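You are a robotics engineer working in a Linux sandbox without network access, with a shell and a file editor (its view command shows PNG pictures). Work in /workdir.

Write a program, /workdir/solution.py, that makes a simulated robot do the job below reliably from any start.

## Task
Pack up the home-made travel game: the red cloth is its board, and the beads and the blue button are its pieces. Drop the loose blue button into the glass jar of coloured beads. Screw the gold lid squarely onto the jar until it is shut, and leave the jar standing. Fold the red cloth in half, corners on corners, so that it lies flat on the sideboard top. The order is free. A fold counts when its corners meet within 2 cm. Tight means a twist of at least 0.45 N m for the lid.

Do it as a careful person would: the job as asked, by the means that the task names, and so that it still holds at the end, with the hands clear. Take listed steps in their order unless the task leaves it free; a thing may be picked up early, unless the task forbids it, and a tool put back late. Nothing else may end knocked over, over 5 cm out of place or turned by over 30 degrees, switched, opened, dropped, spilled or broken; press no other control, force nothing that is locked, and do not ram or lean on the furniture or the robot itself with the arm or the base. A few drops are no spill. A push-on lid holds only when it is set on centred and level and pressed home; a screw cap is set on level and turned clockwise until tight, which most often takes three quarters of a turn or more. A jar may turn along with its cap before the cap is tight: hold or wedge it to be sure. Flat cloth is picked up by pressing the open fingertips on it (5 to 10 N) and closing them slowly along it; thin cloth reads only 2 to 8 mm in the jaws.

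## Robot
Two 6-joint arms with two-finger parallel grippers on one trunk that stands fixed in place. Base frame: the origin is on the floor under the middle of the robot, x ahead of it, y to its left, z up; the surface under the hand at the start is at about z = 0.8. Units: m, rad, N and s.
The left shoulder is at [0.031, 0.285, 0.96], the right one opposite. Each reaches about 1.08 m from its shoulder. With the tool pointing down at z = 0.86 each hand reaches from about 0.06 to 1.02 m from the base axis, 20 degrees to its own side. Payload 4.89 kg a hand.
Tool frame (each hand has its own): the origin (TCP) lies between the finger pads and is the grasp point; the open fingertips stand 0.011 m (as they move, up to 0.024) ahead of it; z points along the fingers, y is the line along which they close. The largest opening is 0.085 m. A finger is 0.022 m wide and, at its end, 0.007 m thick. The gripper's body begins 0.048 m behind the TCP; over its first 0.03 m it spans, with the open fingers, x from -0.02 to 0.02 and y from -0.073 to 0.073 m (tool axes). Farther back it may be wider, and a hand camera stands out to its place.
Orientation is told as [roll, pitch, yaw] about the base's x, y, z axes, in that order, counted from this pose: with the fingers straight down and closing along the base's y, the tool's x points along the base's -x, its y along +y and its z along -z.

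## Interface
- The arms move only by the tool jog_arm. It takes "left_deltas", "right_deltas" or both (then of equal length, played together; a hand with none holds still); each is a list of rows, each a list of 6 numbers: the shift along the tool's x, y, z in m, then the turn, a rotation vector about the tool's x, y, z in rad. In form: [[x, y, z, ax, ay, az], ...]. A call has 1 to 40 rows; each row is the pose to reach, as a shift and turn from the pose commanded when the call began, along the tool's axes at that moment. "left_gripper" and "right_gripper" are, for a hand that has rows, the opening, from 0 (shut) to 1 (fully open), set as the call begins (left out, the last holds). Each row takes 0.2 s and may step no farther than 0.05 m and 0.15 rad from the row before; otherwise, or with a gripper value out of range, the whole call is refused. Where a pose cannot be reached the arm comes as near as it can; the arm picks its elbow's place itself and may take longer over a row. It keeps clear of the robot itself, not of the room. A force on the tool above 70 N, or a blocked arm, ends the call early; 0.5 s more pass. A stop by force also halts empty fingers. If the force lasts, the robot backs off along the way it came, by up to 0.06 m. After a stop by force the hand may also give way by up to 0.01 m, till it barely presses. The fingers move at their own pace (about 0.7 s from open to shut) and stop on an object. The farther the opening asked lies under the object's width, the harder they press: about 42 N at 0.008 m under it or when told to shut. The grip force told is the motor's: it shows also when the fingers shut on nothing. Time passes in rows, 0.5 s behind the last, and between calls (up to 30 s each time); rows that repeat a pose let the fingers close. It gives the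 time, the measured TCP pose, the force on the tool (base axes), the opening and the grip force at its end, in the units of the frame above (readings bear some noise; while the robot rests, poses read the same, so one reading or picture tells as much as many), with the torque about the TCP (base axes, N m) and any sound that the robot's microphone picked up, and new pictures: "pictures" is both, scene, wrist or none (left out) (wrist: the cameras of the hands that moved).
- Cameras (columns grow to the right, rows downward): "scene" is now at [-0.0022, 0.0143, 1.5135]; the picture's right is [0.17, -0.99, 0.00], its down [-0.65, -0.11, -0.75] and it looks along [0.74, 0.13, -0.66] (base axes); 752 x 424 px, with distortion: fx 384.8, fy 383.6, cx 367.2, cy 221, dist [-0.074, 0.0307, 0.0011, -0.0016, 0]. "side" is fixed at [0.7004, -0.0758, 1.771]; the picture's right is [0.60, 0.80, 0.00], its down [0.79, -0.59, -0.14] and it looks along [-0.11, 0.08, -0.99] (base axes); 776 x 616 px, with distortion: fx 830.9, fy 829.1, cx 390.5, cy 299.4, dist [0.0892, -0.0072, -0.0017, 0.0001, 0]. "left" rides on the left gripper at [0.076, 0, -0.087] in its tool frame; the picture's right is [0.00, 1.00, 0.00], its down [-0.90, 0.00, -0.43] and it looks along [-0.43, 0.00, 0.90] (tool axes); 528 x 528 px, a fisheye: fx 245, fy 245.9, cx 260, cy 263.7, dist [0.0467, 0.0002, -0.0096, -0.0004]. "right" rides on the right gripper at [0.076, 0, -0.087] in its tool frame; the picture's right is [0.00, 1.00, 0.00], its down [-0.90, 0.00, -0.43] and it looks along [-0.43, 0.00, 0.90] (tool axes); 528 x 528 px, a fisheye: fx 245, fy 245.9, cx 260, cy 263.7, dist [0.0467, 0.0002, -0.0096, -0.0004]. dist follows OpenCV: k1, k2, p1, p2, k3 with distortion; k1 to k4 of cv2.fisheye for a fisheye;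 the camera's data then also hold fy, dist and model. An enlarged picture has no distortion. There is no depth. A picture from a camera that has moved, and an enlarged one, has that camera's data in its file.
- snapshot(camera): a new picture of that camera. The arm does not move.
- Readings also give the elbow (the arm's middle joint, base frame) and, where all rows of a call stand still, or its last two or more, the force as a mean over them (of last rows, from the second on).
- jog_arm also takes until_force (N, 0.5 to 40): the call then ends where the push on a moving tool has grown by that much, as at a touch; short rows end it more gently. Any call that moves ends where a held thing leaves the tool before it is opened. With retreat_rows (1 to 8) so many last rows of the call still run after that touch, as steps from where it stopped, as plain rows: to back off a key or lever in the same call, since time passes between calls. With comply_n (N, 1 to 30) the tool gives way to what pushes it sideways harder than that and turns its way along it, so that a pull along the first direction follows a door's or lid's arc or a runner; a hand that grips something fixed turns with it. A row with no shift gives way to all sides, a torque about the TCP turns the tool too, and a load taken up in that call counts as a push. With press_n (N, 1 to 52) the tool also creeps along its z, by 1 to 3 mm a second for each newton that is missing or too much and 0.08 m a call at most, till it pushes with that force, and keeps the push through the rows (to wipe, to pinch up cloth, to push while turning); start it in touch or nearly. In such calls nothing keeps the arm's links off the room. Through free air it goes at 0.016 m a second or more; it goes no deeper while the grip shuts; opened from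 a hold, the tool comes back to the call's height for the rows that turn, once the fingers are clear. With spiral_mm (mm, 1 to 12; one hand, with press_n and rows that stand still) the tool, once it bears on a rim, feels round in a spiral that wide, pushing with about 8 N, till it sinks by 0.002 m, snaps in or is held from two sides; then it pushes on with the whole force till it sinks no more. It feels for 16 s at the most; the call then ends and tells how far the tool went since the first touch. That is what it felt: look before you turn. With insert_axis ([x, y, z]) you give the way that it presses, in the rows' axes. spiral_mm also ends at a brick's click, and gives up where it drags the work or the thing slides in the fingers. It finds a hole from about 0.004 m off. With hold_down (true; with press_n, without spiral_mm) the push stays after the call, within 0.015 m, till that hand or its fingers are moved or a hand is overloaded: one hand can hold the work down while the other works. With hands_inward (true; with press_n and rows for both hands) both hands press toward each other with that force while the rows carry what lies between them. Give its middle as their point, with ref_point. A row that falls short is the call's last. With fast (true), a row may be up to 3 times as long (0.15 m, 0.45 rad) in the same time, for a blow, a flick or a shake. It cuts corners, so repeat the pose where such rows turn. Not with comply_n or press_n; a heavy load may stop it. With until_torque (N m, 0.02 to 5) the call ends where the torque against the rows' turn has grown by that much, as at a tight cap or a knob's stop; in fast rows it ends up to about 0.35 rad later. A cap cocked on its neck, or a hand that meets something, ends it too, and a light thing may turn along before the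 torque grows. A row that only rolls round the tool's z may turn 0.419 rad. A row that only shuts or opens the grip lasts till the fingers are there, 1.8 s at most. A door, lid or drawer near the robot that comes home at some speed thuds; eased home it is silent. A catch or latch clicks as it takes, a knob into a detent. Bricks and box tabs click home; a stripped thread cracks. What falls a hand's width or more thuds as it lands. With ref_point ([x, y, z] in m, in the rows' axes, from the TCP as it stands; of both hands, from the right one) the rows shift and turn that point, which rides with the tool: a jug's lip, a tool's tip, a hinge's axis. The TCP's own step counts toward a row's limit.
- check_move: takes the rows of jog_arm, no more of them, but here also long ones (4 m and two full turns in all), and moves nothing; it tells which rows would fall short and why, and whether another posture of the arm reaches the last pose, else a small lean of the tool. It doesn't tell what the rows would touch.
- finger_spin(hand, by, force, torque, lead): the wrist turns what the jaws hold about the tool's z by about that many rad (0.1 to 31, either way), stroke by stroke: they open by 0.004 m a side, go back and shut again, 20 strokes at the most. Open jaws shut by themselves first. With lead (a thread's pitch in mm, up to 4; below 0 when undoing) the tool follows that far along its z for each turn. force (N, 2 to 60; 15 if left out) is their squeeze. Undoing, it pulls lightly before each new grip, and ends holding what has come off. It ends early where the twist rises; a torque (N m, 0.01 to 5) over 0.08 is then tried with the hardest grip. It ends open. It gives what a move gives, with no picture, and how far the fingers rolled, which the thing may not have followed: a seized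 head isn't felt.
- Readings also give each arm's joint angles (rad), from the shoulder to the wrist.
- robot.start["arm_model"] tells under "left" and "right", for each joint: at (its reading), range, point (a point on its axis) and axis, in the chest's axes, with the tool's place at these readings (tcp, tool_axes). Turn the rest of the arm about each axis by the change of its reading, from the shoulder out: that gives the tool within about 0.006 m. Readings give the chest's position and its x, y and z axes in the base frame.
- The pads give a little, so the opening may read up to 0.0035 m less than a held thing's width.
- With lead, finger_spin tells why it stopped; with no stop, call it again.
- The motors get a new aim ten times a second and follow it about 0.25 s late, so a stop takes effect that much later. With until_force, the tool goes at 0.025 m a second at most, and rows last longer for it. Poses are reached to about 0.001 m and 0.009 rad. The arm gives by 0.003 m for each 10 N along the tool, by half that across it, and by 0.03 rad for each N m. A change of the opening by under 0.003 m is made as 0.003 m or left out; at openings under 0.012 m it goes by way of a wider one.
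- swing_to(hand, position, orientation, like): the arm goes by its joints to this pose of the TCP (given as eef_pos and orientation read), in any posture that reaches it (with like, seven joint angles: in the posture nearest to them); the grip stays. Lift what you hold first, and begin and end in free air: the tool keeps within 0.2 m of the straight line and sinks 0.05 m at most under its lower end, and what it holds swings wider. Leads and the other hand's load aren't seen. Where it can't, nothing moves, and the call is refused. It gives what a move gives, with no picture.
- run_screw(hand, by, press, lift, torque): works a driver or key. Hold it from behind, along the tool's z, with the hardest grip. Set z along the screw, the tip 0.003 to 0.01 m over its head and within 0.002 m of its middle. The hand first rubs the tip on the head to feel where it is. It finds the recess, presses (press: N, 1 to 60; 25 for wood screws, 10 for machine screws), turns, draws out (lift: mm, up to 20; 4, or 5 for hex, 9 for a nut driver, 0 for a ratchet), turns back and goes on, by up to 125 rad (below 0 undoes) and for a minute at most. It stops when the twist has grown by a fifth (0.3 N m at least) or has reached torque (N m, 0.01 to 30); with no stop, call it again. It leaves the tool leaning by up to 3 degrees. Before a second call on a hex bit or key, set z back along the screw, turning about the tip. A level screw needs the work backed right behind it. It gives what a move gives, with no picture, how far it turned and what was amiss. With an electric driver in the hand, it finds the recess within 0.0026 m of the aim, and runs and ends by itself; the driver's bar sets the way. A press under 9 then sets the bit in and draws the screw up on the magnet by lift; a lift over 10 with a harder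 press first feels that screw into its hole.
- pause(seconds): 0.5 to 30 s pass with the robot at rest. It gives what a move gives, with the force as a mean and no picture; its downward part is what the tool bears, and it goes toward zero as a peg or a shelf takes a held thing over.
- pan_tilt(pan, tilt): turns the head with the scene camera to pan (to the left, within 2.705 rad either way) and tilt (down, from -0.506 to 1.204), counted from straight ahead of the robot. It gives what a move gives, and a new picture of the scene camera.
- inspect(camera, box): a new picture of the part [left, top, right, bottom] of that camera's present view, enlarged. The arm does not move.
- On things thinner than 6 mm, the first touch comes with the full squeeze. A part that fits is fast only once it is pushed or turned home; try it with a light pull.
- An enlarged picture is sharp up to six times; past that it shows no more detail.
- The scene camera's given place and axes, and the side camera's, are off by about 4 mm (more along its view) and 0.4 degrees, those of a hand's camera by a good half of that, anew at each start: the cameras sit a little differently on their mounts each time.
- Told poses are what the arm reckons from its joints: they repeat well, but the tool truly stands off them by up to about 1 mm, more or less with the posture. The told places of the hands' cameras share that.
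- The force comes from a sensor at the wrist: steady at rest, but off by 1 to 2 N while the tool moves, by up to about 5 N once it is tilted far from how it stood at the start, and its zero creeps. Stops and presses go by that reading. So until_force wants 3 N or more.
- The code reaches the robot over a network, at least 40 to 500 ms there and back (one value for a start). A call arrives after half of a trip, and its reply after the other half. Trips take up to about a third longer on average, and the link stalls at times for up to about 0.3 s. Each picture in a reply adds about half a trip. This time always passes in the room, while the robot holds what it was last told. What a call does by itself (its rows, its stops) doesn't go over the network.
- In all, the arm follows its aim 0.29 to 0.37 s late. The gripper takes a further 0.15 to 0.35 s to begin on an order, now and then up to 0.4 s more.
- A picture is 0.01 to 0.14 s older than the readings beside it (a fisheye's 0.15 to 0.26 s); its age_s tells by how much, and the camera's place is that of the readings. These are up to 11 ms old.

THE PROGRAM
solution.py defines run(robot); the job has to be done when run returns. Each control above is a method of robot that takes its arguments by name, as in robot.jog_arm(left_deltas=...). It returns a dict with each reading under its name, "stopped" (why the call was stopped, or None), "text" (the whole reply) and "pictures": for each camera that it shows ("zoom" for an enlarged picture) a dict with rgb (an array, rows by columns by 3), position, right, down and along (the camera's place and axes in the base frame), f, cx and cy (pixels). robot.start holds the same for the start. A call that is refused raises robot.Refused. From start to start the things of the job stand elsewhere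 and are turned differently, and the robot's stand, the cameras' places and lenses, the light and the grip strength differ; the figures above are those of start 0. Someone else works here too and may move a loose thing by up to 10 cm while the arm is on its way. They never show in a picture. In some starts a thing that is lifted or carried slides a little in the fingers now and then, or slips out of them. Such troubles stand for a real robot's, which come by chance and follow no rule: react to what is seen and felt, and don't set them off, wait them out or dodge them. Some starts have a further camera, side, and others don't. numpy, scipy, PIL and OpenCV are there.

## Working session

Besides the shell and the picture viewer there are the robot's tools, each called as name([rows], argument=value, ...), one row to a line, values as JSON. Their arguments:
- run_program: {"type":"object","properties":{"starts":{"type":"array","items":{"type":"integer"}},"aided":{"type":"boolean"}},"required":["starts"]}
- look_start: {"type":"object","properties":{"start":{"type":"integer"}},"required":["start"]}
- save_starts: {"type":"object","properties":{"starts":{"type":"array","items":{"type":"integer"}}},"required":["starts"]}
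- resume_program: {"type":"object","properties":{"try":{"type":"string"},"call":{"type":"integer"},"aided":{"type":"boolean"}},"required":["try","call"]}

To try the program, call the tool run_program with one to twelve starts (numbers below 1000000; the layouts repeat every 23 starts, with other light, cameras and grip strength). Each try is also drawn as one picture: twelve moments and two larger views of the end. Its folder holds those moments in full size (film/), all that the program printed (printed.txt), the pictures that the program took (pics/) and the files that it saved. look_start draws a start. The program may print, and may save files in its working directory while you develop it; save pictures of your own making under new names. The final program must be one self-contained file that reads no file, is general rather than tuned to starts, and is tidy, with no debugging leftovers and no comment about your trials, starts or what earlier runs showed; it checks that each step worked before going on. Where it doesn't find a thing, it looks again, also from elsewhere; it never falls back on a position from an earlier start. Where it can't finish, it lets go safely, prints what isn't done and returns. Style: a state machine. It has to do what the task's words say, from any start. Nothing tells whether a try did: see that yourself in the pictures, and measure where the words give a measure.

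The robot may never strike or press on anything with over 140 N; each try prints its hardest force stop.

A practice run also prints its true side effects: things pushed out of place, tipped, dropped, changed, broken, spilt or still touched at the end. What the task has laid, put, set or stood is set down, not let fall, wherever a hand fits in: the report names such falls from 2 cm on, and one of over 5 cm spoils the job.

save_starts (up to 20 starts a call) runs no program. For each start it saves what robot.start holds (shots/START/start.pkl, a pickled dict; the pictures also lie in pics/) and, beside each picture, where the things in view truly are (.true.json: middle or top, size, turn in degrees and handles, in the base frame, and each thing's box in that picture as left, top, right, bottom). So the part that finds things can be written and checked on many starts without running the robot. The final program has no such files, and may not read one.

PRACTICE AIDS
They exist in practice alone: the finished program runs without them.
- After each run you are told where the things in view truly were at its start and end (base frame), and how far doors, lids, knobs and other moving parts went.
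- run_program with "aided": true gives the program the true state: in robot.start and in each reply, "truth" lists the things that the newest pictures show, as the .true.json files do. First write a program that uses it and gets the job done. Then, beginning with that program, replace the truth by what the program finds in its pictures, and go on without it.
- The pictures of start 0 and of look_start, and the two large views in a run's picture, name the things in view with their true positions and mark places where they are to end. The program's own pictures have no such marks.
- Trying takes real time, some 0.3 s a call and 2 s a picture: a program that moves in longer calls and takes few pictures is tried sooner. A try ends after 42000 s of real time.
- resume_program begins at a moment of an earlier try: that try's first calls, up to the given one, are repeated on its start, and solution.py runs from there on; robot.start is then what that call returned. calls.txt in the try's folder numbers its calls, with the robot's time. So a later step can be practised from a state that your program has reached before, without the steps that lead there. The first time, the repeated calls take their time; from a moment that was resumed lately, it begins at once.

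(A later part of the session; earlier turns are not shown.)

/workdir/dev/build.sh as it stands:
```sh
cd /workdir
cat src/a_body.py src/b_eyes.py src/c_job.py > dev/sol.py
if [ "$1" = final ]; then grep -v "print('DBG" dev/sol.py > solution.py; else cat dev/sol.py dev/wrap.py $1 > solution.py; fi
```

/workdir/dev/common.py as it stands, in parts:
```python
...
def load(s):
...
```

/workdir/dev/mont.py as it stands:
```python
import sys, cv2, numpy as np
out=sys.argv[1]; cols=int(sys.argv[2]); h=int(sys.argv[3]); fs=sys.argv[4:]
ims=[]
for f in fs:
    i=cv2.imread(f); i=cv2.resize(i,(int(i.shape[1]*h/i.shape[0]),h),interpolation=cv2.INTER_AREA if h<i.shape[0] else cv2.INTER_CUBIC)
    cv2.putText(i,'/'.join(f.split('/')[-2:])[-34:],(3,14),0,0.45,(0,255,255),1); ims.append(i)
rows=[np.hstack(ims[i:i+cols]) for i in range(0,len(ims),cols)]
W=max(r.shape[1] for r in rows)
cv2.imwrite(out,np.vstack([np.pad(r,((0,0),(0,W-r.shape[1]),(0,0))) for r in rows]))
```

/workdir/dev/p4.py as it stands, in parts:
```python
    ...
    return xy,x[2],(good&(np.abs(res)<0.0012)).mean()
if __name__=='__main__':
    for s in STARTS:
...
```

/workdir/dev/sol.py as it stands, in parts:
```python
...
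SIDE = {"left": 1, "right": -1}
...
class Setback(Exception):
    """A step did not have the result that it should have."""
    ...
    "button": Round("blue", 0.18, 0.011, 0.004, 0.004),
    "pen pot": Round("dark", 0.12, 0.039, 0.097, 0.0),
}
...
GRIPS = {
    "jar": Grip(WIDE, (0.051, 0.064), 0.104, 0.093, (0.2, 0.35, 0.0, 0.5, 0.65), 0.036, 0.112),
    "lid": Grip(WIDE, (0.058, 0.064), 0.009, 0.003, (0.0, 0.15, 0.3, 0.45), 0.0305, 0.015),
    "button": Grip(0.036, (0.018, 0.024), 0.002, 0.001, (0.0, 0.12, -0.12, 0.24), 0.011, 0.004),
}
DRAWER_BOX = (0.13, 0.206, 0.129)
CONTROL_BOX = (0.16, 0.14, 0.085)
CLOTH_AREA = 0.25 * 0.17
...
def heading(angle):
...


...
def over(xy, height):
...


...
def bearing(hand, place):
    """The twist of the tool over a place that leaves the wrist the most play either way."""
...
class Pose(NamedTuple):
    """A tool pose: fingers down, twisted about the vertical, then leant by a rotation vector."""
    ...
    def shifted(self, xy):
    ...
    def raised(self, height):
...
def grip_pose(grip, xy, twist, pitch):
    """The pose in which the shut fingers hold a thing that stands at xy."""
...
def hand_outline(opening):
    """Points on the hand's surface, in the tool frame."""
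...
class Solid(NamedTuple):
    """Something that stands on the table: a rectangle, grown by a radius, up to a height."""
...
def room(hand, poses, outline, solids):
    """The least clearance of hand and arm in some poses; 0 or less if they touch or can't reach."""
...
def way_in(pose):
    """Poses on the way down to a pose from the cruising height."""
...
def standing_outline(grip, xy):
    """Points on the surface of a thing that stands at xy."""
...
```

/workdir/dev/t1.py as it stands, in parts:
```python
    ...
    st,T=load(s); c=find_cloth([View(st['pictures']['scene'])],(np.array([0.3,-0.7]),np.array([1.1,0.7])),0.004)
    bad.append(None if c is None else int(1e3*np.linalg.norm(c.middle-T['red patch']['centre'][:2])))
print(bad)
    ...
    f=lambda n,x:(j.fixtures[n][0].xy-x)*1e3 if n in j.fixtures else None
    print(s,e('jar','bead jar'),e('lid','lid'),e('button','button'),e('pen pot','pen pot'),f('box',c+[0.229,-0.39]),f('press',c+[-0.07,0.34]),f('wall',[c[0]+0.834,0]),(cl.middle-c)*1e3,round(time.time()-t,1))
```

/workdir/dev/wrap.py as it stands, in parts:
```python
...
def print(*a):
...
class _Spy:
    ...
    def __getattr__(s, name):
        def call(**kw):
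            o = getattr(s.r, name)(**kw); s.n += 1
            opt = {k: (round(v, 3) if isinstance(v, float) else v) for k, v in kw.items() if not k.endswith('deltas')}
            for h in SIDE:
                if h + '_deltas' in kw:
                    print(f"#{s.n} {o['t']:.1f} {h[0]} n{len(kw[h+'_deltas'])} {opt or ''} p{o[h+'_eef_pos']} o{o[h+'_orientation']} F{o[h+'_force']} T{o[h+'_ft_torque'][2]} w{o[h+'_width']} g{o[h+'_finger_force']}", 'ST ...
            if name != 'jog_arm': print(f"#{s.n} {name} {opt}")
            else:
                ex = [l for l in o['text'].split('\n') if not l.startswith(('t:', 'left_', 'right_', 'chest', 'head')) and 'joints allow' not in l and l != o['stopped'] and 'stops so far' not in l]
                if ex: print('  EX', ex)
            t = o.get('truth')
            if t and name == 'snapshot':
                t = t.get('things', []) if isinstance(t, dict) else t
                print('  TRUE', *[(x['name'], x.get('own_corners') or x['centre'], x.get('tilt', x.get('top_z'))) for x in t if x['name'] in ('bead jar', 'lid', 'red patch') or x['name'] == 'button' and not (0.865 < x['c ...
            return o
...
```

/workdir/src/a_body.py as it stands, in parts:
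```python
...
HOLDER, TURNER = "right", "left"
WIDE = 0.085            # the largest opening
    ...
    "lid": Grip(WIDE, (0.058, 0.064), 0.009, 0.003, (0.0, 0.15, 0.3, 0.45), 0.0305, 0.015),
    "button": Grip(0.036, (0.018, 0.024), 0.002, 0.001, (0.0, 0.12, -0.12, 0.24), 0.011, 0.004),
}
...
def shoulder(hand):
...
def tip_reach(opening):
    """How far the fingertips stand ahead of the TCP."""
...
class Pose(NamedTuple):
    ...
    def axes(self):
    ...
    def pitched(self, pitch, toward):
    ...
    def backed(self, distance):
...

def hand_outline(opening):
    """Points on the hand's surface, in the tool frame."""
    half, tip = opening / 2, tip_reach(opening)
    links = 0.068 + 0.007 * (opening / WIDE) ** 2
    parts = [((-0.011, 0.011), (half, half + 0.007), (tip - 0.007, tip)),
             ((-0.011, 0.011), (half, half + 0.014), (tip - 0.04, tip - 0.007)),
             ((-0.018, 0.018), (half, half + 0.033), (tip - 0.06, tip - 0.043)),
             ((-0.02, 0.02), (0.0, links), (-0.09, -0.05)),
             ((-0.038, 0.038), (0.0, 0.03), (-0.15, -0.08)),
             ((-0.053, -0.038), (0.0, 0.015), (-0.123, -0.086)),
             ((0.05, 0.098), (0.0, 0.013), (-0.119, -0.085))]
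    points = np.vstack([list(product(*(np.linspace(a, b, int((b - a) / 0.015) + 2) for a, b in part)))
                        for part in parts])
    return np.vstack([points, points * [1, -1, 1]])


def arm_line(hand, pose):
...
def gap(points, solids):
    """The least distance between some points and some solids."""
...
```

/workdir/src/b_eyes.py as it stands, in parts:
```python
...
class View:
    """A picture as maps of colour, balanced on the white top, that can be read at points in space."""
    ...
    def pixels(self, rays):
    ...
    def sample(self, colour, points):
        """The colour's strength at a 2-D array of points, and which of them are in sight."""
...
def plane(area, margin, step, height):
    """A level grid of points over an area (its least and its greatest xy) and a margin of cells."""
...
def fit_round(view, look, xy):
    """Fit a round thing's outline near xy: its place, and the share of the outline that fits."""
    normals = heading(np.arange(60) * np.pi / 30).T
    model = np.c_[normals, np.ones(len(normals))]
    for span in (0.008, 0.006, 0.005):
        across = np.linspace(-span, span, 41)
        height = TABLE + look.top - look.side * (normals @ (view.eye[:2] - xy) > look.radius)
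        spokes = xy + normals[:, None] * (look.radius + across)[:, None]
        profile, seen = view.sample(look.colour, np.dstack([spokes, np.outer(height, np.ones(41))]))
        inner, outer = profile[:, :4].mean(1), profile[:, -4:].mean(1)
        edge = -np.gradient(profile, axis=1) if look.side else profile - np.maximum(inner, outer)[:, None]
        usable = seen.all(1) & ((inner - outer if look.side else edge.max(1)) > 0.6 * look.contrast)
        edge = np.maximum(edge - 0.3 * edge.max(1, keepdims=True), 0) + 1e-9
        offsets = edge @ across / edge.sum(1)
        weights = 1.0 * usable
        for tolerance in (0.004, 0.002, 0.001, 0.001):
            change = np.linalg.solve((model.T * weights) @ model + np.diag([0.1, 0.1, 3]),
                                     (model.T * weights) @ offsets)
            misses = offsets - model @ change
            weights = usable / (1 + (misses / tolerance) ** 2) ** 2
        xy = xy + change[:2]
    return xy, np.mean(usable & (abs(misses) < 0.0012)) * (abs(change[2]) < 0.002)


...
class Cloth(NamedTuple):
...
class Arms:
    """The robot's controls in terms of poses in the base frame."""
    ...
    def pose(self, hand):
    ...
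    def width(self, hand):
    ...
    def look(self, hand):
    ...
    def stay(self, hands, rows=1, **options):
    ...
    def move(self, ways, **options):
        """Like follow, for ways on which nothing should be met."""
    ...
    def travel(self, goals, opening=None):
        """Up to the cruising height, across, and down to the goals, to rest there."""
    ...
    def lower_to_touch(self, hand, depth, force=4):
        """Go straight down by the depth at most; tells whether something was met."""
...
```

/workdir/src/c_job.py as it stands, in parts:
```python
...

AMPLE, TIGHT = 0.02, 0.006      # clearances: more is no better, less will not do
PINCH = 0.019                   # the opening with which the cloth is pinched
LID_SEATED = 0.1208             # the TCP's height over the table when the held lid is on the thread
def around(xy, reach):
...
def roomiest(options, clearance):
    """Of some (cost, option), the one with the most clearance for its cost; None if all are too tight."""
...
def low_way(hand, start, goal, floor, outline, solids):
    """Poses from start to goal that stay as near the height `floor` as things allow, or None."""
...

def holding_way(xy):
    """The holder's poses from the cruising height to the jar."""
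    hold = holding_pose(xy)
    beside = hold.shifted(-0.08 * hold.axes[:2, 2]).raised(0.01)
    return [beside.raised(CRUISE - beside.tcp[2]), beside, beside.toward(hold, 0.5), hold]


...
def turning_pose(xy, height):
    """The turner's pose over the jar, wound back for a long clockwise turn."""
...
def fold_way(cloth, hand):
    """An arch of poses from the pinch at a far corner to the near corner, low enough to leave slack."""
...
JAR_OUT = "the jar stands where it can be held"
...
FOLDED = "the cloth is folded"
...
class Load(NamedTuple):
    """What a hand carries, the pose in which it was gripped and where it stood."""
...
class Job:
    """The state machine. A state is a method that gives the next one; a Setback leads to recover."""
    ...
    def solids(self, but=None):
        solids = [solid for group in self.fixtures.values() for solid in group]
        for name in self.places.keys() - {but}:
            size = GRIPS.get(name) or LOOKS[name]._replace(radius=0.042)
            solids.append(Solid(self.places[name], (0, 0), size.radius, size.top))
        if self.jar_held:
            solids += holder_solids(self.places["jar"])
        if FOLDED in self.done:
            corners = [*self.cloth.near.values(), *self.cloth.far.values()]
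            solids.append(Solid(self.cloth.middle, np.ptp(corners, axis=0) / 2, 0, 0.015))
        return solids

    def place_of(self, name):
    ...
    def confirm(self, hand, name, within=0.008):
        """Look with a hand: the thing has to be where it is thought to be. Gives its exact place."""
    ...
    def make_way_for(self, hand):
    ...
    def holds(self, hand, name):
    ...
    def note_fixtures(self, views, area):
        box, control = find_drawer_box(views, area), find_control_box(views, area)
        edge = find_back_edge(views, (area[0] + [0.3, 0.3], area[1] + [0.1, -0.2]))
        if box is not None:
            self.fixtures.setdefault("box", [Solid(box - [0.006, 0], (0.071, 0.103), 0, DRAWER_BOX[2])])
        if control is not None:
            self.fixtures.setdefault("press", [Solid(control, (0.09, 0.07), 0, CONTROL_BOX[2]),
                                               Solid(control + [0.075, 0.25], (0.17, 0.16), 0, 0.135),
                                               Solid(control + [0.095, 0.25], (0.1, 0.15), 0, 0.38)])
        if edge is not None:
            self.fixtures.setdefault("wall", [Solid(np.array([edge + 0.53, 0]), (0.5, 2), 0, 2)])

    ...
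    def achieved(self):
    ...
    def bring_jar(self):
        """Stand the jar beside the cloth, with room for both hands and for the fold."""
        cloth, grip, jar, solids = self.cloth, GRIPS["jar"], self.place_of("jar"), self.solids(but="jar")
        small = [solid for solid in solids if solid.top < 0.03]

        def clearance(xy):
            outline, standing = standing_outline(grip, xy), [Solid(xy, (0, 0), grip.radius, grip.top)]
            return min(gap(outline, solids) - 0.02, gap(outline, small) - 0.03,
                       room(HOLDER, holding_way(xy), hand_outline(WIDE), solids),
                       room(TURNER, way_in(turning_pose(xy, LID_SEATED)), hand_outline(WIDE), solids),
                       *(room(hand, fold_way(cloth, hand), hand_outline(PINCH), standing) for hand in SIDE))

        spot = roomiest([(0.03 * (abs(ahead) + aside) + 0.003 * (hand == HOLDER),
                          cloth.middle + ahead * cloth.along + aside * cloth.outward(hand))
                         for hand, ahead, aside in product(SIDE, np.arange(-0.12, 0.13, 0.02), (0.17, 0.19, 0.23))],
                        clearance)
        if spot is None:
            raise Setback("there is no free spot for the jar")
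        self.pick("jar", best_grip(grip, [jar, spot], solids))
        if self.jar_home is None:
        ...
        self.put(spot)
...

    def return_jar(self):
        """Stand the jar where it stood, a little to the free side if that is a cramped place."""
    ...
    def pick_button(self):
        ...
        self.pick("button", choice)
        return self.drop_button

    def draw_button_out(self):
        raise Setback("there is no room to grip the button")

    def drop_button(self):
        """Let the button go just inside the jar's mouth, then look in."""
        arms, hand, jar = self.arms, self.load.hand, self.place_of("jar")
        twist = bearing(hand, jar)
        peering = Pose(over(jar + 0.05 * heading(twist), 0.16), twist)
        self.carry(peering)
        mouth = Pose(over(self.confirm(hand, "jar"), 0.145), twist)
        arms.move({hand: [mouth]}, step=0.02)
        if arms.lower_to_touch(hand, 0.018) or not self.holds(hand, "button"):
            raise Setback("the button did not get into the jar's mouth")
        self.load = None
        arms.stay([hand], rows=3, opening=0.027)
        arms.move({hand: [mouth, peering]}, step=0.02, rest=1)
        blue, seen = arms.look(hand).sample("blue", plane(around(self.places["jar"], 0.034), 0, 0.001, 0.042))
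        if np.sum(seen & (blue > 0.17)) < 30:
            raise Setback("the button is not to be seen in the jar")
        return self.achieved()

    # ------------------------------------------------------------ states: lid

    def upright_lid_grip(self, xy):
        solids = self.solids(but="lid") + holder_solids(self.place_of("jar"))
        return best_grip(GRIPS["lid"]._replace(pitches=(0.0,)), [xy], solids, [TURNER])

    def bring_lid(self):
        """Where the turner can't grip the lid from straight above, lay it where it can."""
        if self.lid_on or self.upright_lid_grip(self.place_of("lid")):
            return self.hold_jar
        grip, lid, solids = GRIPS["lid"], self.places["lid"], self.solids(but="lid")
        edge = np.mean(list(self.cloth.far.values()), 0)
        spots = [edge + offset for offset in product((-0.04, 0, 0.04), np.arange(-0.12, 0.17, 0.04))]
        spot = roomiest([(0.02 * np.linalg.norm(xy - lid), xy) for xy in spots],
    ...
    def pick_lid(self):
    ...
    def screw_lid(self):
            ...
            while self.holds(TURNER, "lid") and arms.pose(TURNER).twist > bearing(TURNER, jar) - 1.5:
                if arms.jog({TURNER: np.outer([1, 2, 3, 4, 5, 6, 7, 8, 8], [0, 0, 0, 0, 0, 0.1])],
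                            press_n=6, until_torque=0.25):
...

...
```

```bash
cd /workdir; sed -i 's/\[0, 0, 0, 0, 0, 0.1\])\],/[0, 0, 0, 0, 0, 0.1])},/' src/c_job.py; sh dev/build.sh; cd dev; wc -l sol.py; python t1.py
```

```text
1147 sol.py
[8, 6, 3, 7, 14, 5, 4, 9, 10, 9, 5, 13, 14, 5, 2, 4, 2, 6, 0, 4, 14, 6, 1, 4, 10, 12, 0, 12, 4, 7, 4, 15]
2 [-1.2 -1.3] [-1.4 -1.5] [-0.1 -1.1] [-3.8 -0.5] [ 0.  -2.5] [ 5. 10.] [3.5 0. ] [-2.  -0.5] 1.9
3 [ 3.1 -3.3] [ 3.2 -3.5] None [ 0.5 -2.3] [ 2.5 -2.5] [10.  5.] [8.5 0. ] [ 3. -3.] 1.7
4 [ 2.  -3.6] [ 1.9 -3.7] [ 2.4 -3.1] [-0.7 -2.5] [ 2.5 -2.5] [10.  5.] [6. 0.] [ 1. -3.] 2.0
5 [-0.4 -0.6] [-1.7 -1.1] None [-3.1  0.3] [ 0.  -2.5] [ 5. 10.] [3.5 0. ] [-2.  -1.5] 2.0
7 [-1.4 -2.7] [-2. -3.] [-0.4 -3.3] [-3.6 -2.1] [-2.5 -0. ] [ 5. 10.] [1. 0.] [-2. -3.] 1.9
8 [ 1.  -0.8] [ 0.4 -0.5] [-0.5 -0.4] [-1.4 -1.8] [ 2.5 -2.5] [ 5. 10.] [3.5 0. ] [ 0.5 -1.5] 2.0
9 [ 0.5 -2.1] [-0.3 -2.2] [ 1.4 -1.1] [-2.1 -0.8] [ 0.  -2.5] [ 5. 10.] [3.5 0. ] [-3.5 -1.5] 2.2
11 [-1.7 -2.8] [-2.1 -2.3] [-1.4 -2.9] [-4.6 -3. ] [-2.5 -2.5] [ 5. 10.] [1. 0.] [-1.5 -2.5] 1.6
15 [-0.8 -1.4] [-1.3 -1.5] [-1.6 -2.6] [-4.1 -0.8] [-2.5 -2.5] [ 5. 10.] [1. 0.] [-1.5 -2. ] 2.0
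16 [-2.7 -2.1] [-3.  -2.4] None [-5.  -0.7] [-2.5 -0. ] [5. 5.] [1. 0.] [-2.5 -2.5] 1.7
17 [-2.2 -1. ] [-2.2 -1.2] None [-4.8 -0.8] [-2.5 -2.5] [ 5. 10.] [1. 0.] [-3.  -0.5] 2.0
18 [-1.7 -1.5] [-2.2 -2.3] [-1.  -1.7] [-3.4 -1.9] [ 0.  -2.5] [5. 5.] [1. 0.] [-2.  -2.5] 1.7
```

```bash
cd /workdir; python - <<'EOF'
s=open('src/b_eyes.py').read()
s=s.replace('''    return xy, np.mean(usable & (abs(misses) < 0.0012)) * (abs(change[2]) < 0.002)''','''    right_size = abs(change[2]) < 0.001 + 0.007 * np.linalg.norm(over(xy, look.top) - view.eye)
    return xy, right_size * np.mean(usable & (abs(misses) < 0.0012))''')
open('src/b_eyes.py','w').write(s)
s=open('src/a_body.py').read()
s=s.replace('0.039, 0.097','0.039, 0.095')
open('src/a_body.py','w').write(s)
s=open('src/c_job.py').read()
s=s.replace('_replace(radius=0.042)','_replace(radius=0.041, top=0.099)').replace('Solid(control, (0.09, 0.07), 0, CONTROL_BOX[2])','Solid(control, (0.085, 0.07), 0.008, CONTROL_BOX[2])').replace('[0.075, 0.25]','[0.07, 0.24]').replace('[0.095, 0.25]','[0.09, 0.24]')
open('src/c_job.py','w').write(s)
EOF
sh dev/build.sh; cd dev; python t1.py | grep -c None
cat > t2.py <<'EOF'
import pickle,time,sys
import sol
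from sol import *
from common import load
np.set_printoptions(precision=3,suppress=True,linewidth=200)
class R: pass
class Stop(Exception): pass
def mkjob(s):
    st,T=load(s); r=R(); r.start=st; j=Job(r); c=np.array(T['red patch']['centre'][:2]); C=np.array(T['red patch']['own_corners'])[:,:2]
    j.cloth=Cloth({'left':C[3],'right':C[0]},{'left':C[2],'right':C[1]},CLOTH_AREA)
    j.places={'jar':np.array(T['bead jar']['centre'][:2]),'button':np.array(T['button']['centre'][:2]),'lid':c+[.2,.15],'pen pot':c+[.24,-.16]}
    sol.find_drawer_box=lambda *a:c+[0.235,-0.39]; sol.find_control_box=lambda *a:c+[-0.065,0.35]; sol.find_back_edge=lambda *a:c[0]+0.306
    j.note_fixtures([], (c,c)); return j,c
def fmt(j,name,ch,places):
    if ch is None: return 'NONE'
    g=GRIPS[name]; cl=room(ch[0],[p for xy in places for p in way_in(grip_pose(g,xy,*ch[1:]))],hand_outline(g.opening),j.solids(but=name))
    return f"{ch[0][0]} t{ch[1]:.1f} p{ch[2]} c{cl*1e3:.0f}"
def dry(j,c):
    out=[]
    def pick(name,ch):
        out.append(name[:3]+' '+fmt(j,name,ch,[j.places[name]]))
        if ch is None: raise Setback('nogrip')
        j.load=Load(ch[0],name,grip_pose(GRIPS[name],j.places[name],*ch[1:]),j.places.pop(name))
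    def carry(goal):
        hand,name,gr,xy=j.load; g=GRIPS[name]
        o=np.vstack([hand_outline(np.mean(g.widths)),(standing_outline(g,xy)-gr.tcp)@gr.axes])
        w=low_way(hand,gr,goal,gr.tcp[2]+0.01,o,j.solids())
        out.append('NOWAY' if w is None else f"h{1e3*max(p.tcp[2]-gr.tcp[2] for p in w):.0f}")
    def put(xy):
        carry(j.load.pose.shifted(xy-j.load.xy).raised(.01)); out.append(f'->{xy-c} |'); j.places[j.load.name]=xy; j.load=None
    j.pick,j.put=pick,put
    try:
        j.goal=JAR_OUT; j.bring_jar(); jar=j.places['jar']
        if j.pick_button()==j.draw_button_out: out.append('DRAG'); 
        else: tw=bearing(j.load.hand,jar); carry(Pose(over(jar+0.05*heading(tw),.16),tw))
        j.places.pop('button',None); out.append('|')
        j.bring_lid(); j.jar_held=True; j.pick_lid(); carry(turning_pose(jar,LID_SEATED+.02)); j.jar_held=False
        out.append('| f%.0f'%(1e3*min(room(h,fold_way(j.cloth,h)+[fold_way(j.cloth,h)[6].raised(.08)],hand_outline(PINCH),j.solids()) for h in SIDE)))
        cl=j.cloth; j.cloth=Cloth(cl.near,{h:(cl.near[h]+cl.far[h])/2 for h in SIDE},0); j.done.add(FOLDED); j.return_jar(); out[-1]='d%.0f'%(1e3*np.linalg.norm(j.places['jar']-j.jar_home))
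    except Setback as e: out.append('FAIL '+str(e))
    return ' '.join(out)
if __name__=='__main__':
    for s in range(23):
        t=time.time(); print(s,dry(*mkjob(s)),'%.0fs'%(time.time()-t))
EOF
python t2.py
```

```text
0
0 jar l t-0.3 p0.2 c88 h10 ->[0.012 0.169] | but r t0.1 p0.0 c53 h135 | lid l t-0.2 p0.0 c26 h130 | f42 jar l t-0.3 p0.2 c50 h10 d0 3s
1 jar r t0.2 p0.35 c50 h10 ->[0.012 0.169] | but r t-0.3 p0.12 c23 h134 | lid l t-0.1 p0.0 c26 h130 | f42 jar r t0.2 p0.35 c55 h10 d0 2s
2 jar r t0.2 p0.2 c70 h10 ->[0.012 0.169] | but r t0.1 p0.0 c98 h135 | lid l t-0.2 p0.0 c25 h130 | f42 jar r t0.2 p0.2 c53 h10 d0 3s
3 jar r t0.3 p0.2 c43 h10 ->[-0.008  0.171] | but l t-1.1 p0.24 c15 h133 | lid l t-0.1 p0.0 c29 h130 | f40 jar r t0.3 p0.2 c52 h10 d0 3s
4 jar l t-0.3 p0.2 c83 h10 ->[0.012 0.17 ] | but r t-0.1 p0.12 c19 h134 | lid l t-0.2 p0.0 c26 h130 | f42 jar l t-0.3 p0.2 c50 h10 d0 3s
5 jar l t0.2 p0.35 c31 h30 ->[0.012 0.17 ] | but r t0.1 p0.0 c38 NOWAY | FAIL there is no free spot for the lid 1s
6 jar r t0.2 p0.2 c33 h10 ->[0.012 0.169] | but r t0.1 p0.0 c157 h135 | lid l t-0.2 p0.0 c25 h130 | f42 jar r t0.2 p0.2 c53 h10 d0 3s
7 jar l t-0.2 p0.2 c91 h10 ->[-0.008  0.171] | but r t0.4 p0.0 c242 h135 | lid l t-0.1 p0.0 c29 h130 | f40 jar l t-0.2 p0.2 c49 h10 d0 2s
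8 jar r t0.3 p0.2 c79 h10 ->[0.012 0.169] | DRAG | lid l t-0.2 p0.0 c25 h130 | f42 jar r t0.3 p0.2 c53 h10 d0 2s
9 jar l t-0.3 p0.2 c96 h10 ->[0.012 0.17 ] | but r t-0.1 p0.24 c31 h133 | lid l t-0.1 p0.0 c26 h130 | f42 jar l t-0.3 p0.2 c50 h10 d0 2s
10 jar r t0.2 p0.2 c36 h10 ->[0.012 0.169] | but r t0.0 p0.12 c19 h134 | lid l t-0.7 p0.15 c19 h10 ->[0.125 0.151] | lid l t-2.8 p0.0 c8 h130 | f42 jar r t0.2 p0.2 c53 h10 d0 3s
11 jar r t0.1 p0.2 c40 h10 ->[0.012 0.169] | but r t0.2 p0.0 c268 h135 | lid l t-0.1 p0.0 c26 h130 | f42 jar r t0.1 p0.2 c52 h10 d0 3s
12 jar r t0.2 p0.2 c54 h10 ->[0.012 0.17 ] | but r t-0.6 p0.24 c8 h133 | lid l t-0.2 p0.0 c25 h130 | f42 jar r t0.2 p0.2 c53 h10 d0 3s
13 jar r t-0.6 p0.2 c23 h10 ->[0.012 0.169] | but r t-0.2 p0.0 c26 h135 | lid l t-0.1 p0.0 c26 h130 | f42 jar r t-0.6 p0.2 c56 h10 d0 2s
14 jar l t-0.3 p0.2 c86 h10 ->[0.012 0.169] | but r t0.0 p0.0 c52 NOWAY | lid l t-0.1 p0.0 c26 h130 | f42 jar l t-0.3 p0.2 c50 h10 d0 2s
15 jar l t-0.3 p0.2 c94 h10 ->[0.012 0.17 ] | DRAG | lid l t-0.1 p0.0 c26 h130 | f42 jar l t-0.3 p0.2 c50 h10 d0 2s
16 jar l t-0.3 p0.2 c101 h10 ->[0.012 0.169] | but r t-0.2 p0.0 c26 h135 | lid l t-0.1 p0.0 c26 h130 | f42 jar l t-0.3 p0.2 c51 h10 d0 2s
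17 jar r t0.3 p0.2 c43 h10 ->[0.012 0.17 ] | DRAG | lid l t-0.2 p0.0 c26 h130 | f42 jar r t0.3 p0.2 c53 h10 d0 2s
18 jar l t-0.2 p0.2 c39 h10 ->[0.012 0.17 ] | but r t0.0 p0.24 c26 h133 | lid l t-0.2 p0.0 c26 h130 | f42 jar l t-0.2 p0.2 c50 h10 d0 3s
19 jar r t0.3 p0.2 c68 h10 ->[0.012 0.17 ] | but r t0.3 p0.0 c236 h135 | lid l t-0.2 p0.0 c26 h130 | f42 jar r t0.3 p0.2 c53 h10 d0 3s
20 jar r t0.3 p0.2 c76 h10 ->[0.012 0.169] | but r t0.2 p0.0 c149 h135 | lid l t-0.1 p0.0 c26 h130 | f42 jar r t0.3 p0.2 c53 h10 d0 2s
21 jar l t-0.2 p0.35 c45 h10 ->[0.012 0.169] | but r t0.1 p0.0 c40 NOWAY | lid l t-0.1 p0.0 c26 h130 | f42 jar l t-0.2 p0.35 c50 h10 d0 2s
22 jar l t-0.3 p0.2 c84 h10 ->[-0.008  0.171] | but r t-0.0 p0.12 c32 h134 | lid l t-0.1 p0.0 c29 h130 | f39 jar l t-0.3 p0.2 c49 h10 d0 2s
```

```bash
cd /workdir; cat > dev/ed.py <<'EOF'
def edit(f,*pairs):
    f='/workdir/src/'+f; s=open(f).read()
    for a,b in zip(pairs[::2],pairs[1::2]):
        assert s.count(a)==1,(s.count(a),a[:80]); s=s.replace(a,b)
    open(f,'w').write(s)
def setdef(f,name,new):
    import re
    f='/workdir/src/'+f; s=open(f).read()
    m=re.search(r'^( *)def '+name+r'\(.*?(?=^\n+(?: {0,4}def | {0,4}# --| {0,4}@|class |[A-Z_]+[ ,])|\Z)',s,re.S|re.M)
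    ind=len(m.group(1))
    if ind==0: m=re.search(r'^def '+name+r'\(.*?(?=^\n\n\S|\Z)',s,re.S|re.M)
    open(f,'w').write(s[:m.start()]+new.strip('\n')+'\n'+s[m.end():])
EOF
cd dev; python - <<'EOF'
from ed import *
edit('a_body.py','(0.0, 0.12, -0.12, 0.24)','(0.0, 0.12, -0.12)')
edit('c_job.py','0.03 * (abs(ahead) + aside) + 0.003 * (hand == HOLDER)','0.03 * (abs(ahead + 0.04) + aside) + 0.003 * (hand == HOLDER)','AMPLE, TIGHT = 0.02, 0.006','AMPLE, TIGHT = 0.02, 0.008')
edit('c_job.py','def holding_way(xy):','''def pressing_pose(xy, height, twist, pitch, toward):
    """The leaning pose in which the lowest edge of the shut fingertips lies on a point."""
    pose = Pose(np.zeros(3), twist).pitched(pitch, toward)
    tips = np.array(list(product((-0.011, 0.011), (-0.007, 0.007), [tip_reach(0)]))) @ pose.axes.T
    return pose._replace(tcp=over(xy, height) - tips[tips[:, 2] < tips[:, 2].min() + 0.001].mean(0))


def holding_way(xy):''')
setdef('c_job.py','draw_button_out','''
    def draw_button_out(self):
        """Slide the button out of a cramped place, under the tips of the leaning fingers."""
        arms, grip, button, solids = self.arms, GRIPS["button"], self.places["button"], self.solids(but="button")
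        shut, spread = hand_outline(0), hand_outline(grip.opening)
        options = []
        for hand, away, pitch, askew, spin in product(SIDE, np.radians([0, -30, 30, -60, 60, -90, 90]), (0.4, 0.6, 0.8),
                                                      (0, -0.3, 0.3), np.radians([0, -90, 90])):
            pose = pressing_pose(button, grip.top, away + spin, pitch, away + askew)
            cost = 0.001 * (pitch + abs(away) + abs(askew) + abs(spin)) + 0.01 * np.linalg.norm(pose.tcp - shoulder(hand))
            options.append((cost, (hand, pose, -0.13 * heading(away))))

        def clearance(option):
            hand, pose, pull = option
            track = np.array([over(button + share * pull, 0) for share in np.linspace(0.2, 1, 8)])
            return min(room(hand, way_in(pose) + [pose.shifted(share * pull) for share in (0.25, 0.5, 1)], shut, solids),
                       gap(track, solids) - grip.radius, gap(track[-1:], solids) - 0.04)

        choice = roomiest(options, clearance)
        if choice is None:
            raise Setback("the button lies where the hands can't get at it")
        hand, pose, pull = choice
        self.make_way_for(hand)
        arms.travel({hand: pose.backed(0.1)}, 0)
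        pose = pose.shifted(self.confirm(hand, "button") - button)
        arms.move({hand: [pose.raised(0.005)]}, step=0.01, until_force=6)
        arms.lower_to_touch(hand, 0.012, force=3)
        pulled = arms.pose(hand).raised(-0.001).shifted(pull)
        arms.move({hand: [pulled.shifted(-pull), pulled, pulled.raised(0.02), pulled.raised(0.02).backed(0.04)]},
                  step=0.008, rest=1)
        self.places["button"] = button + pull
        self.confirm(hand, "button", within=0.08)
        return self.pick_button
''')
edit('c_job.py','shut, spread = hand_outline(0), hand_outline(grip.opening)\n        options = []','shut, options = hand_outline(0), []')
setdef('c_job.py','drop_button','''
    def drop_button(self):
        """Let the button go just inside the jar's mouth."""
        arms, hand, jar = self.arms, self.load.hand, self.place_of("jar")
        twist = bearing(hand, jar)
        mouth = Pose(over(jar, 0.122), twist).pitched(0.25, twist).backed(tip_reach(0))
        self.carry(mouth.raised(0.025).shifted(0.02 * heading(twist)))
        mouth = mouth.shifted(self.confirm(hand, "jar") - jar)
        arms.move({hand: [mouth]}, step=0.02)
        if arms.lower_to_touch(hand, 0.018) or not self.holds(hand, "button"):
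            raise Setback("the button did not get into the jar's mouth")
        self.load = None
        arms.stay([hand], rows=3, opening=0.027)
        arms.move({hand: [mouth.raised(0.025)]}, step=0.02)
        for turn in (1.6, -1.6):
            peering = mouth._replace(twist=twist + turn).raised(0.025).shifted(0.06 * heading(twist + turn))
            arms.move({hand: [peering]}, rest=1)
            blue, seen = arms.look(hand).sample("blue", plane(around(self.places["jar"], 0.034), 0, 0.001, 0.042))
            print('DBG blue', np.sum(seen & (blue > 0.17)))
            if np.sum(seen & (blue > 0.17)) >= 30:
                return self.achieved()
        raise Setback("the button is not to be seen in the jar")
''')
EOF
sh build.sh; sed -i 's/carry(Pose(over(jar+0.05\*heading(tw),.16),tw))/carry(Pose(over(jar+0.02*heading(tw),.147),tw).pitched(.25,tw).backed(.0238))/' t2.py
python - <<'EOF'
s=open('t2.py').read()
s=s.replace("out.append('DRAG'); ","out.append(drag(j)); ").replace("def dry(","""def drag(j):
    def tr(g,o):
        (h,p),=g.items(); p=p.backed(-.1); raise Stop(f"DRAG {h[0]} t{p.twist:.1f} l{p.lean[:2]} c{1e3*room(h,way_in(p),hand_outline(0),j.solids(but='button')):.0f}")
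    j.arms.travel=tr; j.make_way_for=lambda h:0
    try: j.draw_button_out()
    except Stop as e: return str(e)
def dry(""")
open('t2.py','w').write(s)
EOF
python t2.py | grep -E "^(0|3|5|7|8|9|10|12|14|15|17|18|21) |NO|FAIL"
```

```text
0 jar l t-0.3 p0.2 c88 h10 ->[-0.028  0.172] | but r t0.1 p0.0 c53 h145 | lid l t-0.2 p0.0 c44 h130 | f20 jar l t-0.3 p0.2 c48 h10 d0 3s
3 jar r t0.3 p0.2 c43 h10 ->[-0.028  0.172] | DRAG r t-1.0 l[-0.544 -0.587] c22 | lid l t-0.1 p0.0 c40 h130 | f20 jar r t0.3 p0.2 c51 h10 d0 2s
5 jar l t0.2 p0.35 c31 h30 ->[-0.028  0.172] | but r t0.1 p0.0 c38 h145 | lid l t-0.6 p0.15 c36 h10 ->[0.125 0.151] | lid l t-0.2 p0.0 c20 h130 | f21 jar l t0.2 p0.35 c52 h10 d10 4s
7 jar l t-0.2 p0.2 c91 h10 ->[-0.028  0.172] | but r t0.4 p0.0 c242 h145 | lid l t-0.1 p0.0 c40 h130 | f20 jar l t-0.2 p0.2 c48 h10 d0 3s
8 jar r t0.3 p0.2 c79 h10 ->[-0.028  0.172] | DRAG r t-0.5 l[-0.4   -0.693] c21 | lid l t-0.2 p0.0 c25 h140 | f20 jar r t0.3 p0.2 c51 h10 d0 2s
9 jar l t-0.3 p0.2 c96 h10 ->[-0.028  0.172] | but r t-0.1 p0.12 c17 h144 | lid l t-0.1 p0.0 c44 h130 | f21 jar l t-0.3 p0.2 c48 h10 d0 3s
10 jar r t0.2 p0.2 c36 h10 ->[-0.028  0.172] | but r t0.0 p0.12 c19 h144 | lid l t-0.7 p0.15 c19 h10 ->[0.125 0.151] | lid l t-0.2 p0.0 c20 h130 | f20 jar r t0.2 p0.2 c51 h10 d0 3s
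12 jar r t0.2 p0.2 c54 h10 ->[-0.028  0.172] | DRAG r t-0.5 l[-0.177 -0.78 ] c19 | lid l t-0.2 p0.0 c25 h140 | f21 jar r t0.2 p0.2 c50 h10 d0 2s
14 jar l t-0.3 p0.2 c86 h10 ->[-0.028  0.172] | but r t0.0 p0.0 c52 h145 | lid l t-0.1 p0.0 c41 h130 | f20 jar l t-0.3 p0.2 c48 h10 d0 3s
15 jar l t-0.3 p0.2 c94 h10 ->[-0.028  0.172] | DRAG r t-1.6 l[ 0.  -0.8] c22 | lid l t-0.1 p0.0 c44 h130 | f21 jar l t-0.3 p0.2 c48 h20 d0 2s
17 jar r t0.3 p0.2 c43 h10 ->[-0.028  0.172] | FAIL the button lies where the hands can't get at it 1s
18 jar l t-0.2 p0.2 c39 h10 ->[-0.028  0.172] | but r t0.0 p0.12 c14 h144 | lid l t-0.2 p0.0 c44 h130 | f21 jar l t-0.2 p0.2 c48 h10 d0 3s
21 jar l t-0.2 p0.35 c45 h10 ->[-0.028  0.172] | but r t0.1 p0.0 c40 h145 | lid l t-0.1 p0.0 c41 h130 | f20 jar l t-0.2 p0.35 c47 h10 d0 3s
```

```bash
cd /workdir/dev; cat > t3.py <<'EOF'
from t2 import *
j,c=mkjob(17); j.places['jar']=c+[-.028,.172]; S=j.solids(but='button'); b=j.places['button']; o=hand_outline(0); res=[]
for pitch,tow,spin in product(np.arange(0,1.21,.1),np.arange(-1.6,.31,.1),np.radians(np.arange(-150,151,15))):
    p=pressing_pose(b,.004,spin,pitch,tow); res.append((room('right',[p],o,S),pitch,tow,np.degrees(spin),(p.tcp+o@p.axes.T)[:,2][o[:,2]<-0.03].min()))
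res.sort(reverse=True)
for pm in (.45,.65,.85,1.05,1.25): print(np.array([r for r in res if r[1]<pm][:3]))
EOF
python t3.py; cd ..; python dev/mont.py dev/m.png 3 500 runs/008_start1/a4_hold.png runs/008_start1/a5_over.png runs/008_start1/a2_in.png
```

```text
[[   0.001    0.3     -0.3   -120.       0.853]
 [   0.       0.4      0.3    150.       0.85 ]
 [   0.       0.4      0.3    135.       0.849]]
[[   0.003    0.6     -0.2   -120.       0.831]
 [   0.001    0.3     -0.3   -120.       0.853]
 [   0.       0.6      0.3    150.       0.836]]
[[   0.003    0.6     -0.2   -120.       0.831]
 [   0.001    0.8     -0.1   -105.       0.811]
 [   0.001    0.8     -0.4    -90.       0.813]]
[[   0.012    1.      -0.2   -105.       0.792]
 [   0.01     1.      -0.2     60.       0.793]
 [   0.008    1.      -0.3   -105.       0.792]]
[[   0.018    1.2     -0.3     75.       0.773]
 [   0.018    1.2     -0.3   -105.       0.773]
 [   0.018    1.2     -0.4     75.       0.773]]
```

View /workdir/dev/m.png

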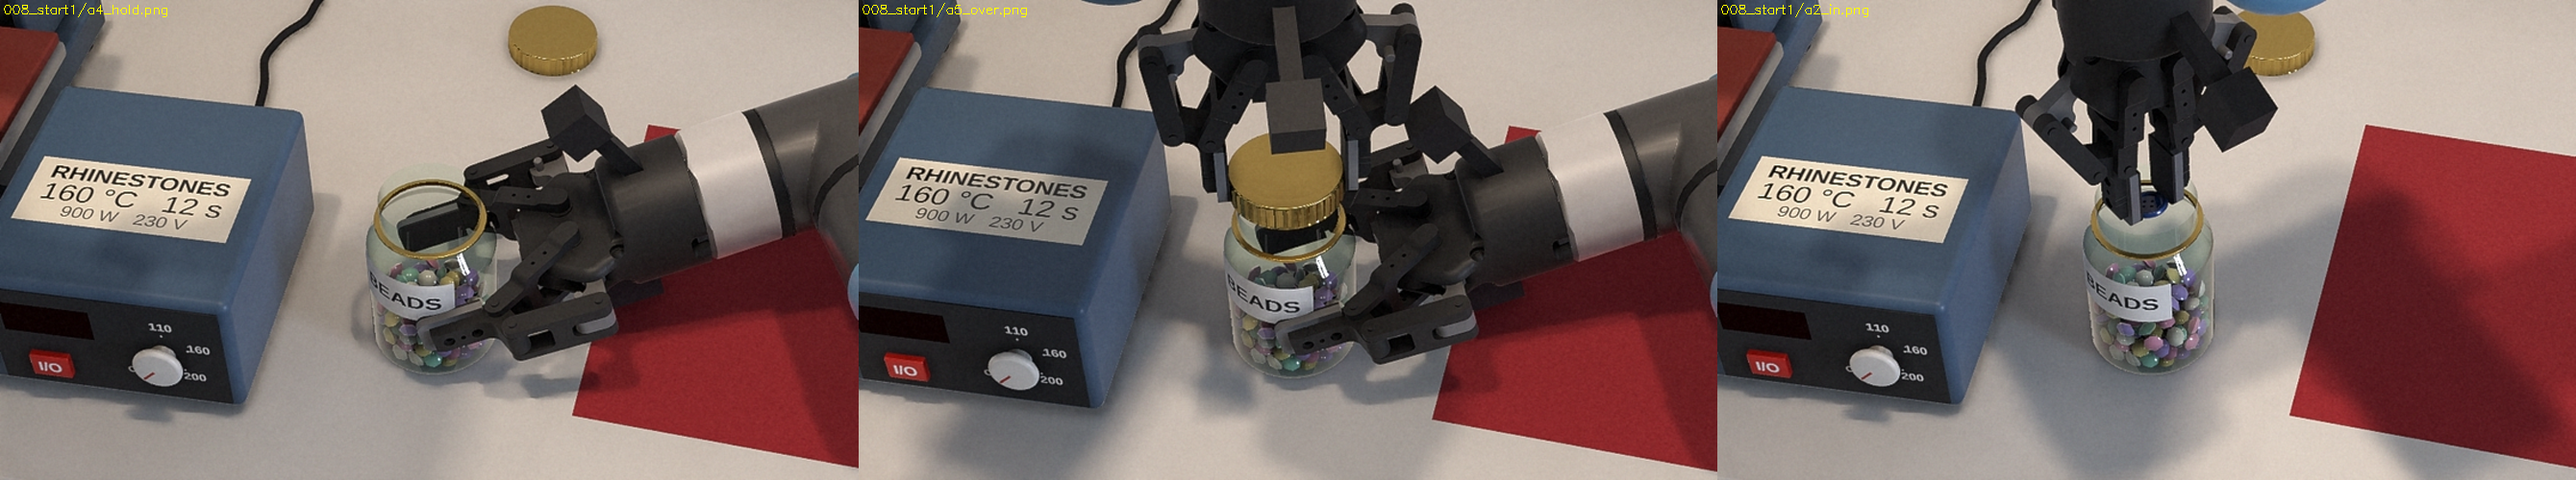

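```bash
cd /workdir/dev; python - <<'EOF'
from ed import *
setdef('a_body.py','hand_outline','''
def hand_outline(opening):
    """Points on the hand's edges in the tool frame: finger, links, body, plug and camera."""
    half, tip, spread = opening / 2, tip_reach(opening), opening / WIDE
    finger = [(0.011, half, tip), (0.011, half + 0.007, tip), (0.011, half + 0.014, tip - 0.007),
              (0.011, half + 0.014, tip - 0.04), (0.014, half + 0.033, tip - 0.047),
              (0.019, 0.067, -0.066 - 0.02 * spread), (0.019, 0.067, -0.08 - 0.02 * spread),
              (0.02, 0.035, -0.095), (0.02, 0.035, -0.15), (0.038, 0.012, -0.15), (0.036, 0.012, -0.095),
              (0.02, 0.02, -0.065), (0.02, half + 0.012, tip - 0.042)]
    plug = [(-0.036, 0.015, -0.086), (-0.053, 0.015, -0.086), (-0.053, 0.015, -0.123)]
    camera = [(0.038, 0.006, -0.125), (0.064, 0.013, -0.096), (0.087, 0.013, -0.085),
              (0.098, 0.013, -0.108), (0.075, 0.013, -0.119)]
    edges = [edge for line in (finger, np.multiply(finger, [-1, 1, 1]), plug, camera) for edge in zip(line, line[1:])]
    points = np.vstack([np.linspace(a, b, 2 + int(np.linalg.norm(np.subtract(a, b)) / 0.007)) for a, b in edges])
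    return np.vstack([points, points * [1, -1, 1]])
''')
EOF
sh build.sh; cat > t3.py <<'EOF'
from t2 import *
j,c=mkjob(17); j.places['jar']=c+[-.028,.172]; S=j.solids(but='button'); b=j.places['button']; o=hand_outline(0); res=[]; print(len(o))
for pitch,tow,spin in product(np.arange(0,1.31,.1),np.arange(-1.6,.31,.1),np.radians(np.arange(-135,181,15))):
    p=pressing_pose(b,.004,spin,pitch,tow); low=(p.tcp+o@p.axes.T)[:,2][o[:,2]<-0.02].min()
    if low>0.808: res.append((room('right',[p],o,S),pitch,tow,np.degrees(spin),low))
res.sort(reverse=True)
for pm in (.25,.45,.65,.85,1.05,1.35): print(np.array([r for r in res if r[1]<pm][:2]))
ims=[]
for f in ('a4_hold','a5_over','a2_in'):
    d=pickle.load(open(f'../runs/008_start1/{f}.pkl','rb')); pic=dict(d['pic'],dist=[0]*5,model='x',fy=d['pic']['f']); v=View(pic); im=pic['rgb'][...,::-1].copy(); r=R(); r.start=d['last']; a=Arms(r)
    for h in SIDE:
        p=a.pose(h); u,w,ok=v.pixels(p.tcp+hand_outline(a.width(h))@p.axes.T-v.eye)
        for x,y in zip(u[ok],w[ok]): cv2.circle(im,(int(x),int(y)),1,(0,255,0),-1)
    ims.append(im[:,170:700])
cv2.imwrite('m.png',np.hstack(ims))
EOF
python t3.py
```

```text
358
[[  0.001   0.2    -1.3   105.      0.847]
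 [  0.001   0.2    -1.6    90.      0.847]]
[[   0.003    0.4     -0.5   -120.       0.837]
 [   0.003    0.4     -0.3   -120.       0.837]]
[[   0.004    0.6     -0.2   -120.       0.828]
 [   0.004    0.6     -0.3   -120.       0.828]]
[[   0.006    0.8     -0.3   -135.       0.819]
 [   0.005    0.7     -0.2   -120.       0.823]]
[[  0.008   0.9    -0.2    60.      0.813]
 [  0.008   0.9    -0.4   -90.      0.814]]
[[  0.008   0.9    -0.2    60.      0.813]
 [  0.008   0.9    -0.4   -90.      0.814]]
```

View /workdir/dev/m.png

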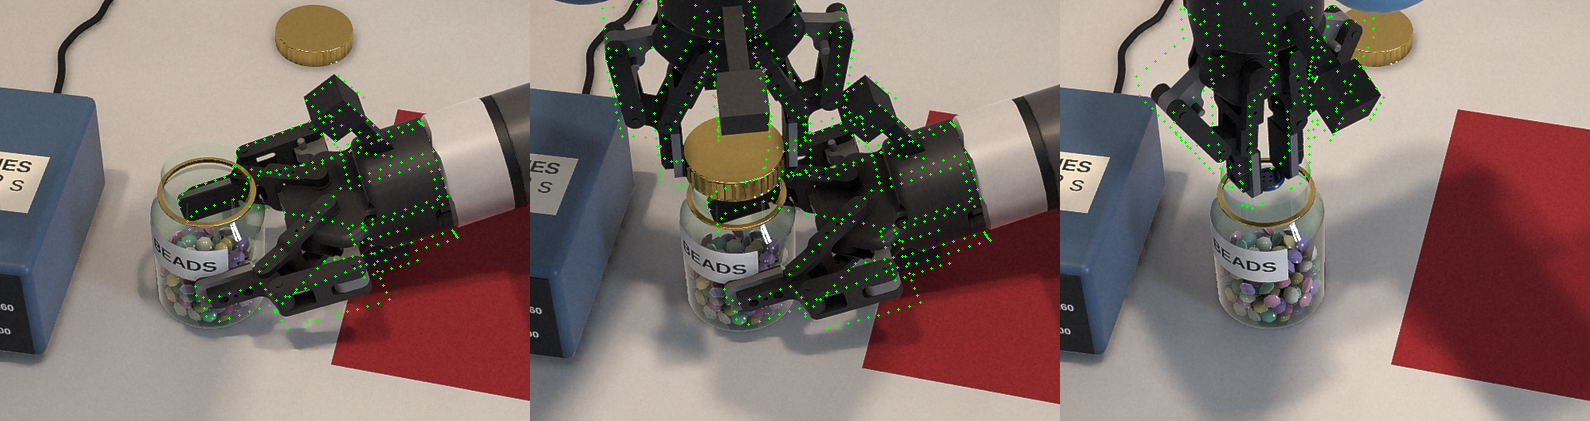

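```bash
cd /workdir/dev; python - <<'EOF'
from ed import *
edit('c_job.py','[Solid(box - [0.006, 0], (0.071, 0.103), 0, DRAWER_BOX[2])])','''[Solid(box, np.divide(DRAWER_BOX[:2], 2), 0, DRAWER_BOX[2]),
                                             Solid(box, (0.078, 0.06), 0, 0.115)])''',
'''        for hand, away, pitch, askew, spin in product(SIDE, np.radians([0, -30, 30, -60, 60, -90, 90]), (0.4, 0.6, 0.8),
                                                      (0, -0.3, 0.3), np.radians([0, -90, 90])):
''','''        leans = [(0.35, 0), (0.6, 0), *product((0.6, 0.9), (-1.6, -1.05, 1.05, 1.6))]
        for hand, away, askew, (pitch, spin) in product(SIDE, np.linspace(-1.5, 1.5, 7), (0, -0.3, 0.3), leans):
''','pose = pressing_pose(button, grip.top,','pose = pressing_pose(button - 0.002 * heading(away), grip.top,',
'''return min(room(hand, way_in(pose) + [pose.shifted(share * pull) for share in (0.25, 0.5, 1)], shut, solids),
                       gap''','''poses = way_in(pose) + [pose.shifted(share * pull) for share in (0.15, 0.3, 0.6, 1)]
            return min(room(hand, poses, shut, solids) + 0.004, gap''')
EOF
sh build.sh; python t2.py | grep -E "DRAG|NO|FAIL"
```

```text
3 jar r t0.3 p0.2 c43 h10 ->[-0.028  0.172] | DRAG r t-1.0 l[-0.387 -0.459] c22 | lid l t-0.1 p0.0 c48 h130 | f20 jar r t0.3 p0.2 c51 h10 d0 2s
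8 jar r t0.3 p0.2 c82 h10 ->[-0.028  0.172] | DRAG r t-0.5 l[-0.288 -0.527] c18 | lid l t-0.2 p0.0 c25 h130 | f20 jar r t0.3 p0.2 c51 h10 d0 2s
12 jar r t0.2 p0.2 c54 h10 ->[-0.028  0.172] | DRAG r t0.0 l[ 0.  -0.6] c21 | lid l t-0.2 p0.0 c25 h130 | f21 jar r t0.2 p0.2 c50 h10 d0 2s
15 jar l t-0.3 p0.2 c94 h10 ->[-0.028  0.172] | DRAG r t0.0 l[ 0.  -0.6] c15 | lid l t-0.1 p0.0 c50 h130 | f21 jar l t-0.3 p0.2 c48 h20 d0 2s
17 jar r t0.3 p0.2 c43 h10 ->[-0.028  0.172] | DRAG r t1.1 l[-0.179 -0.882] c8 | lid l t-0.2 p0.0 c45 h130 | f21 jar r t0.3 p0.2 c50 h10 d0 2s
```

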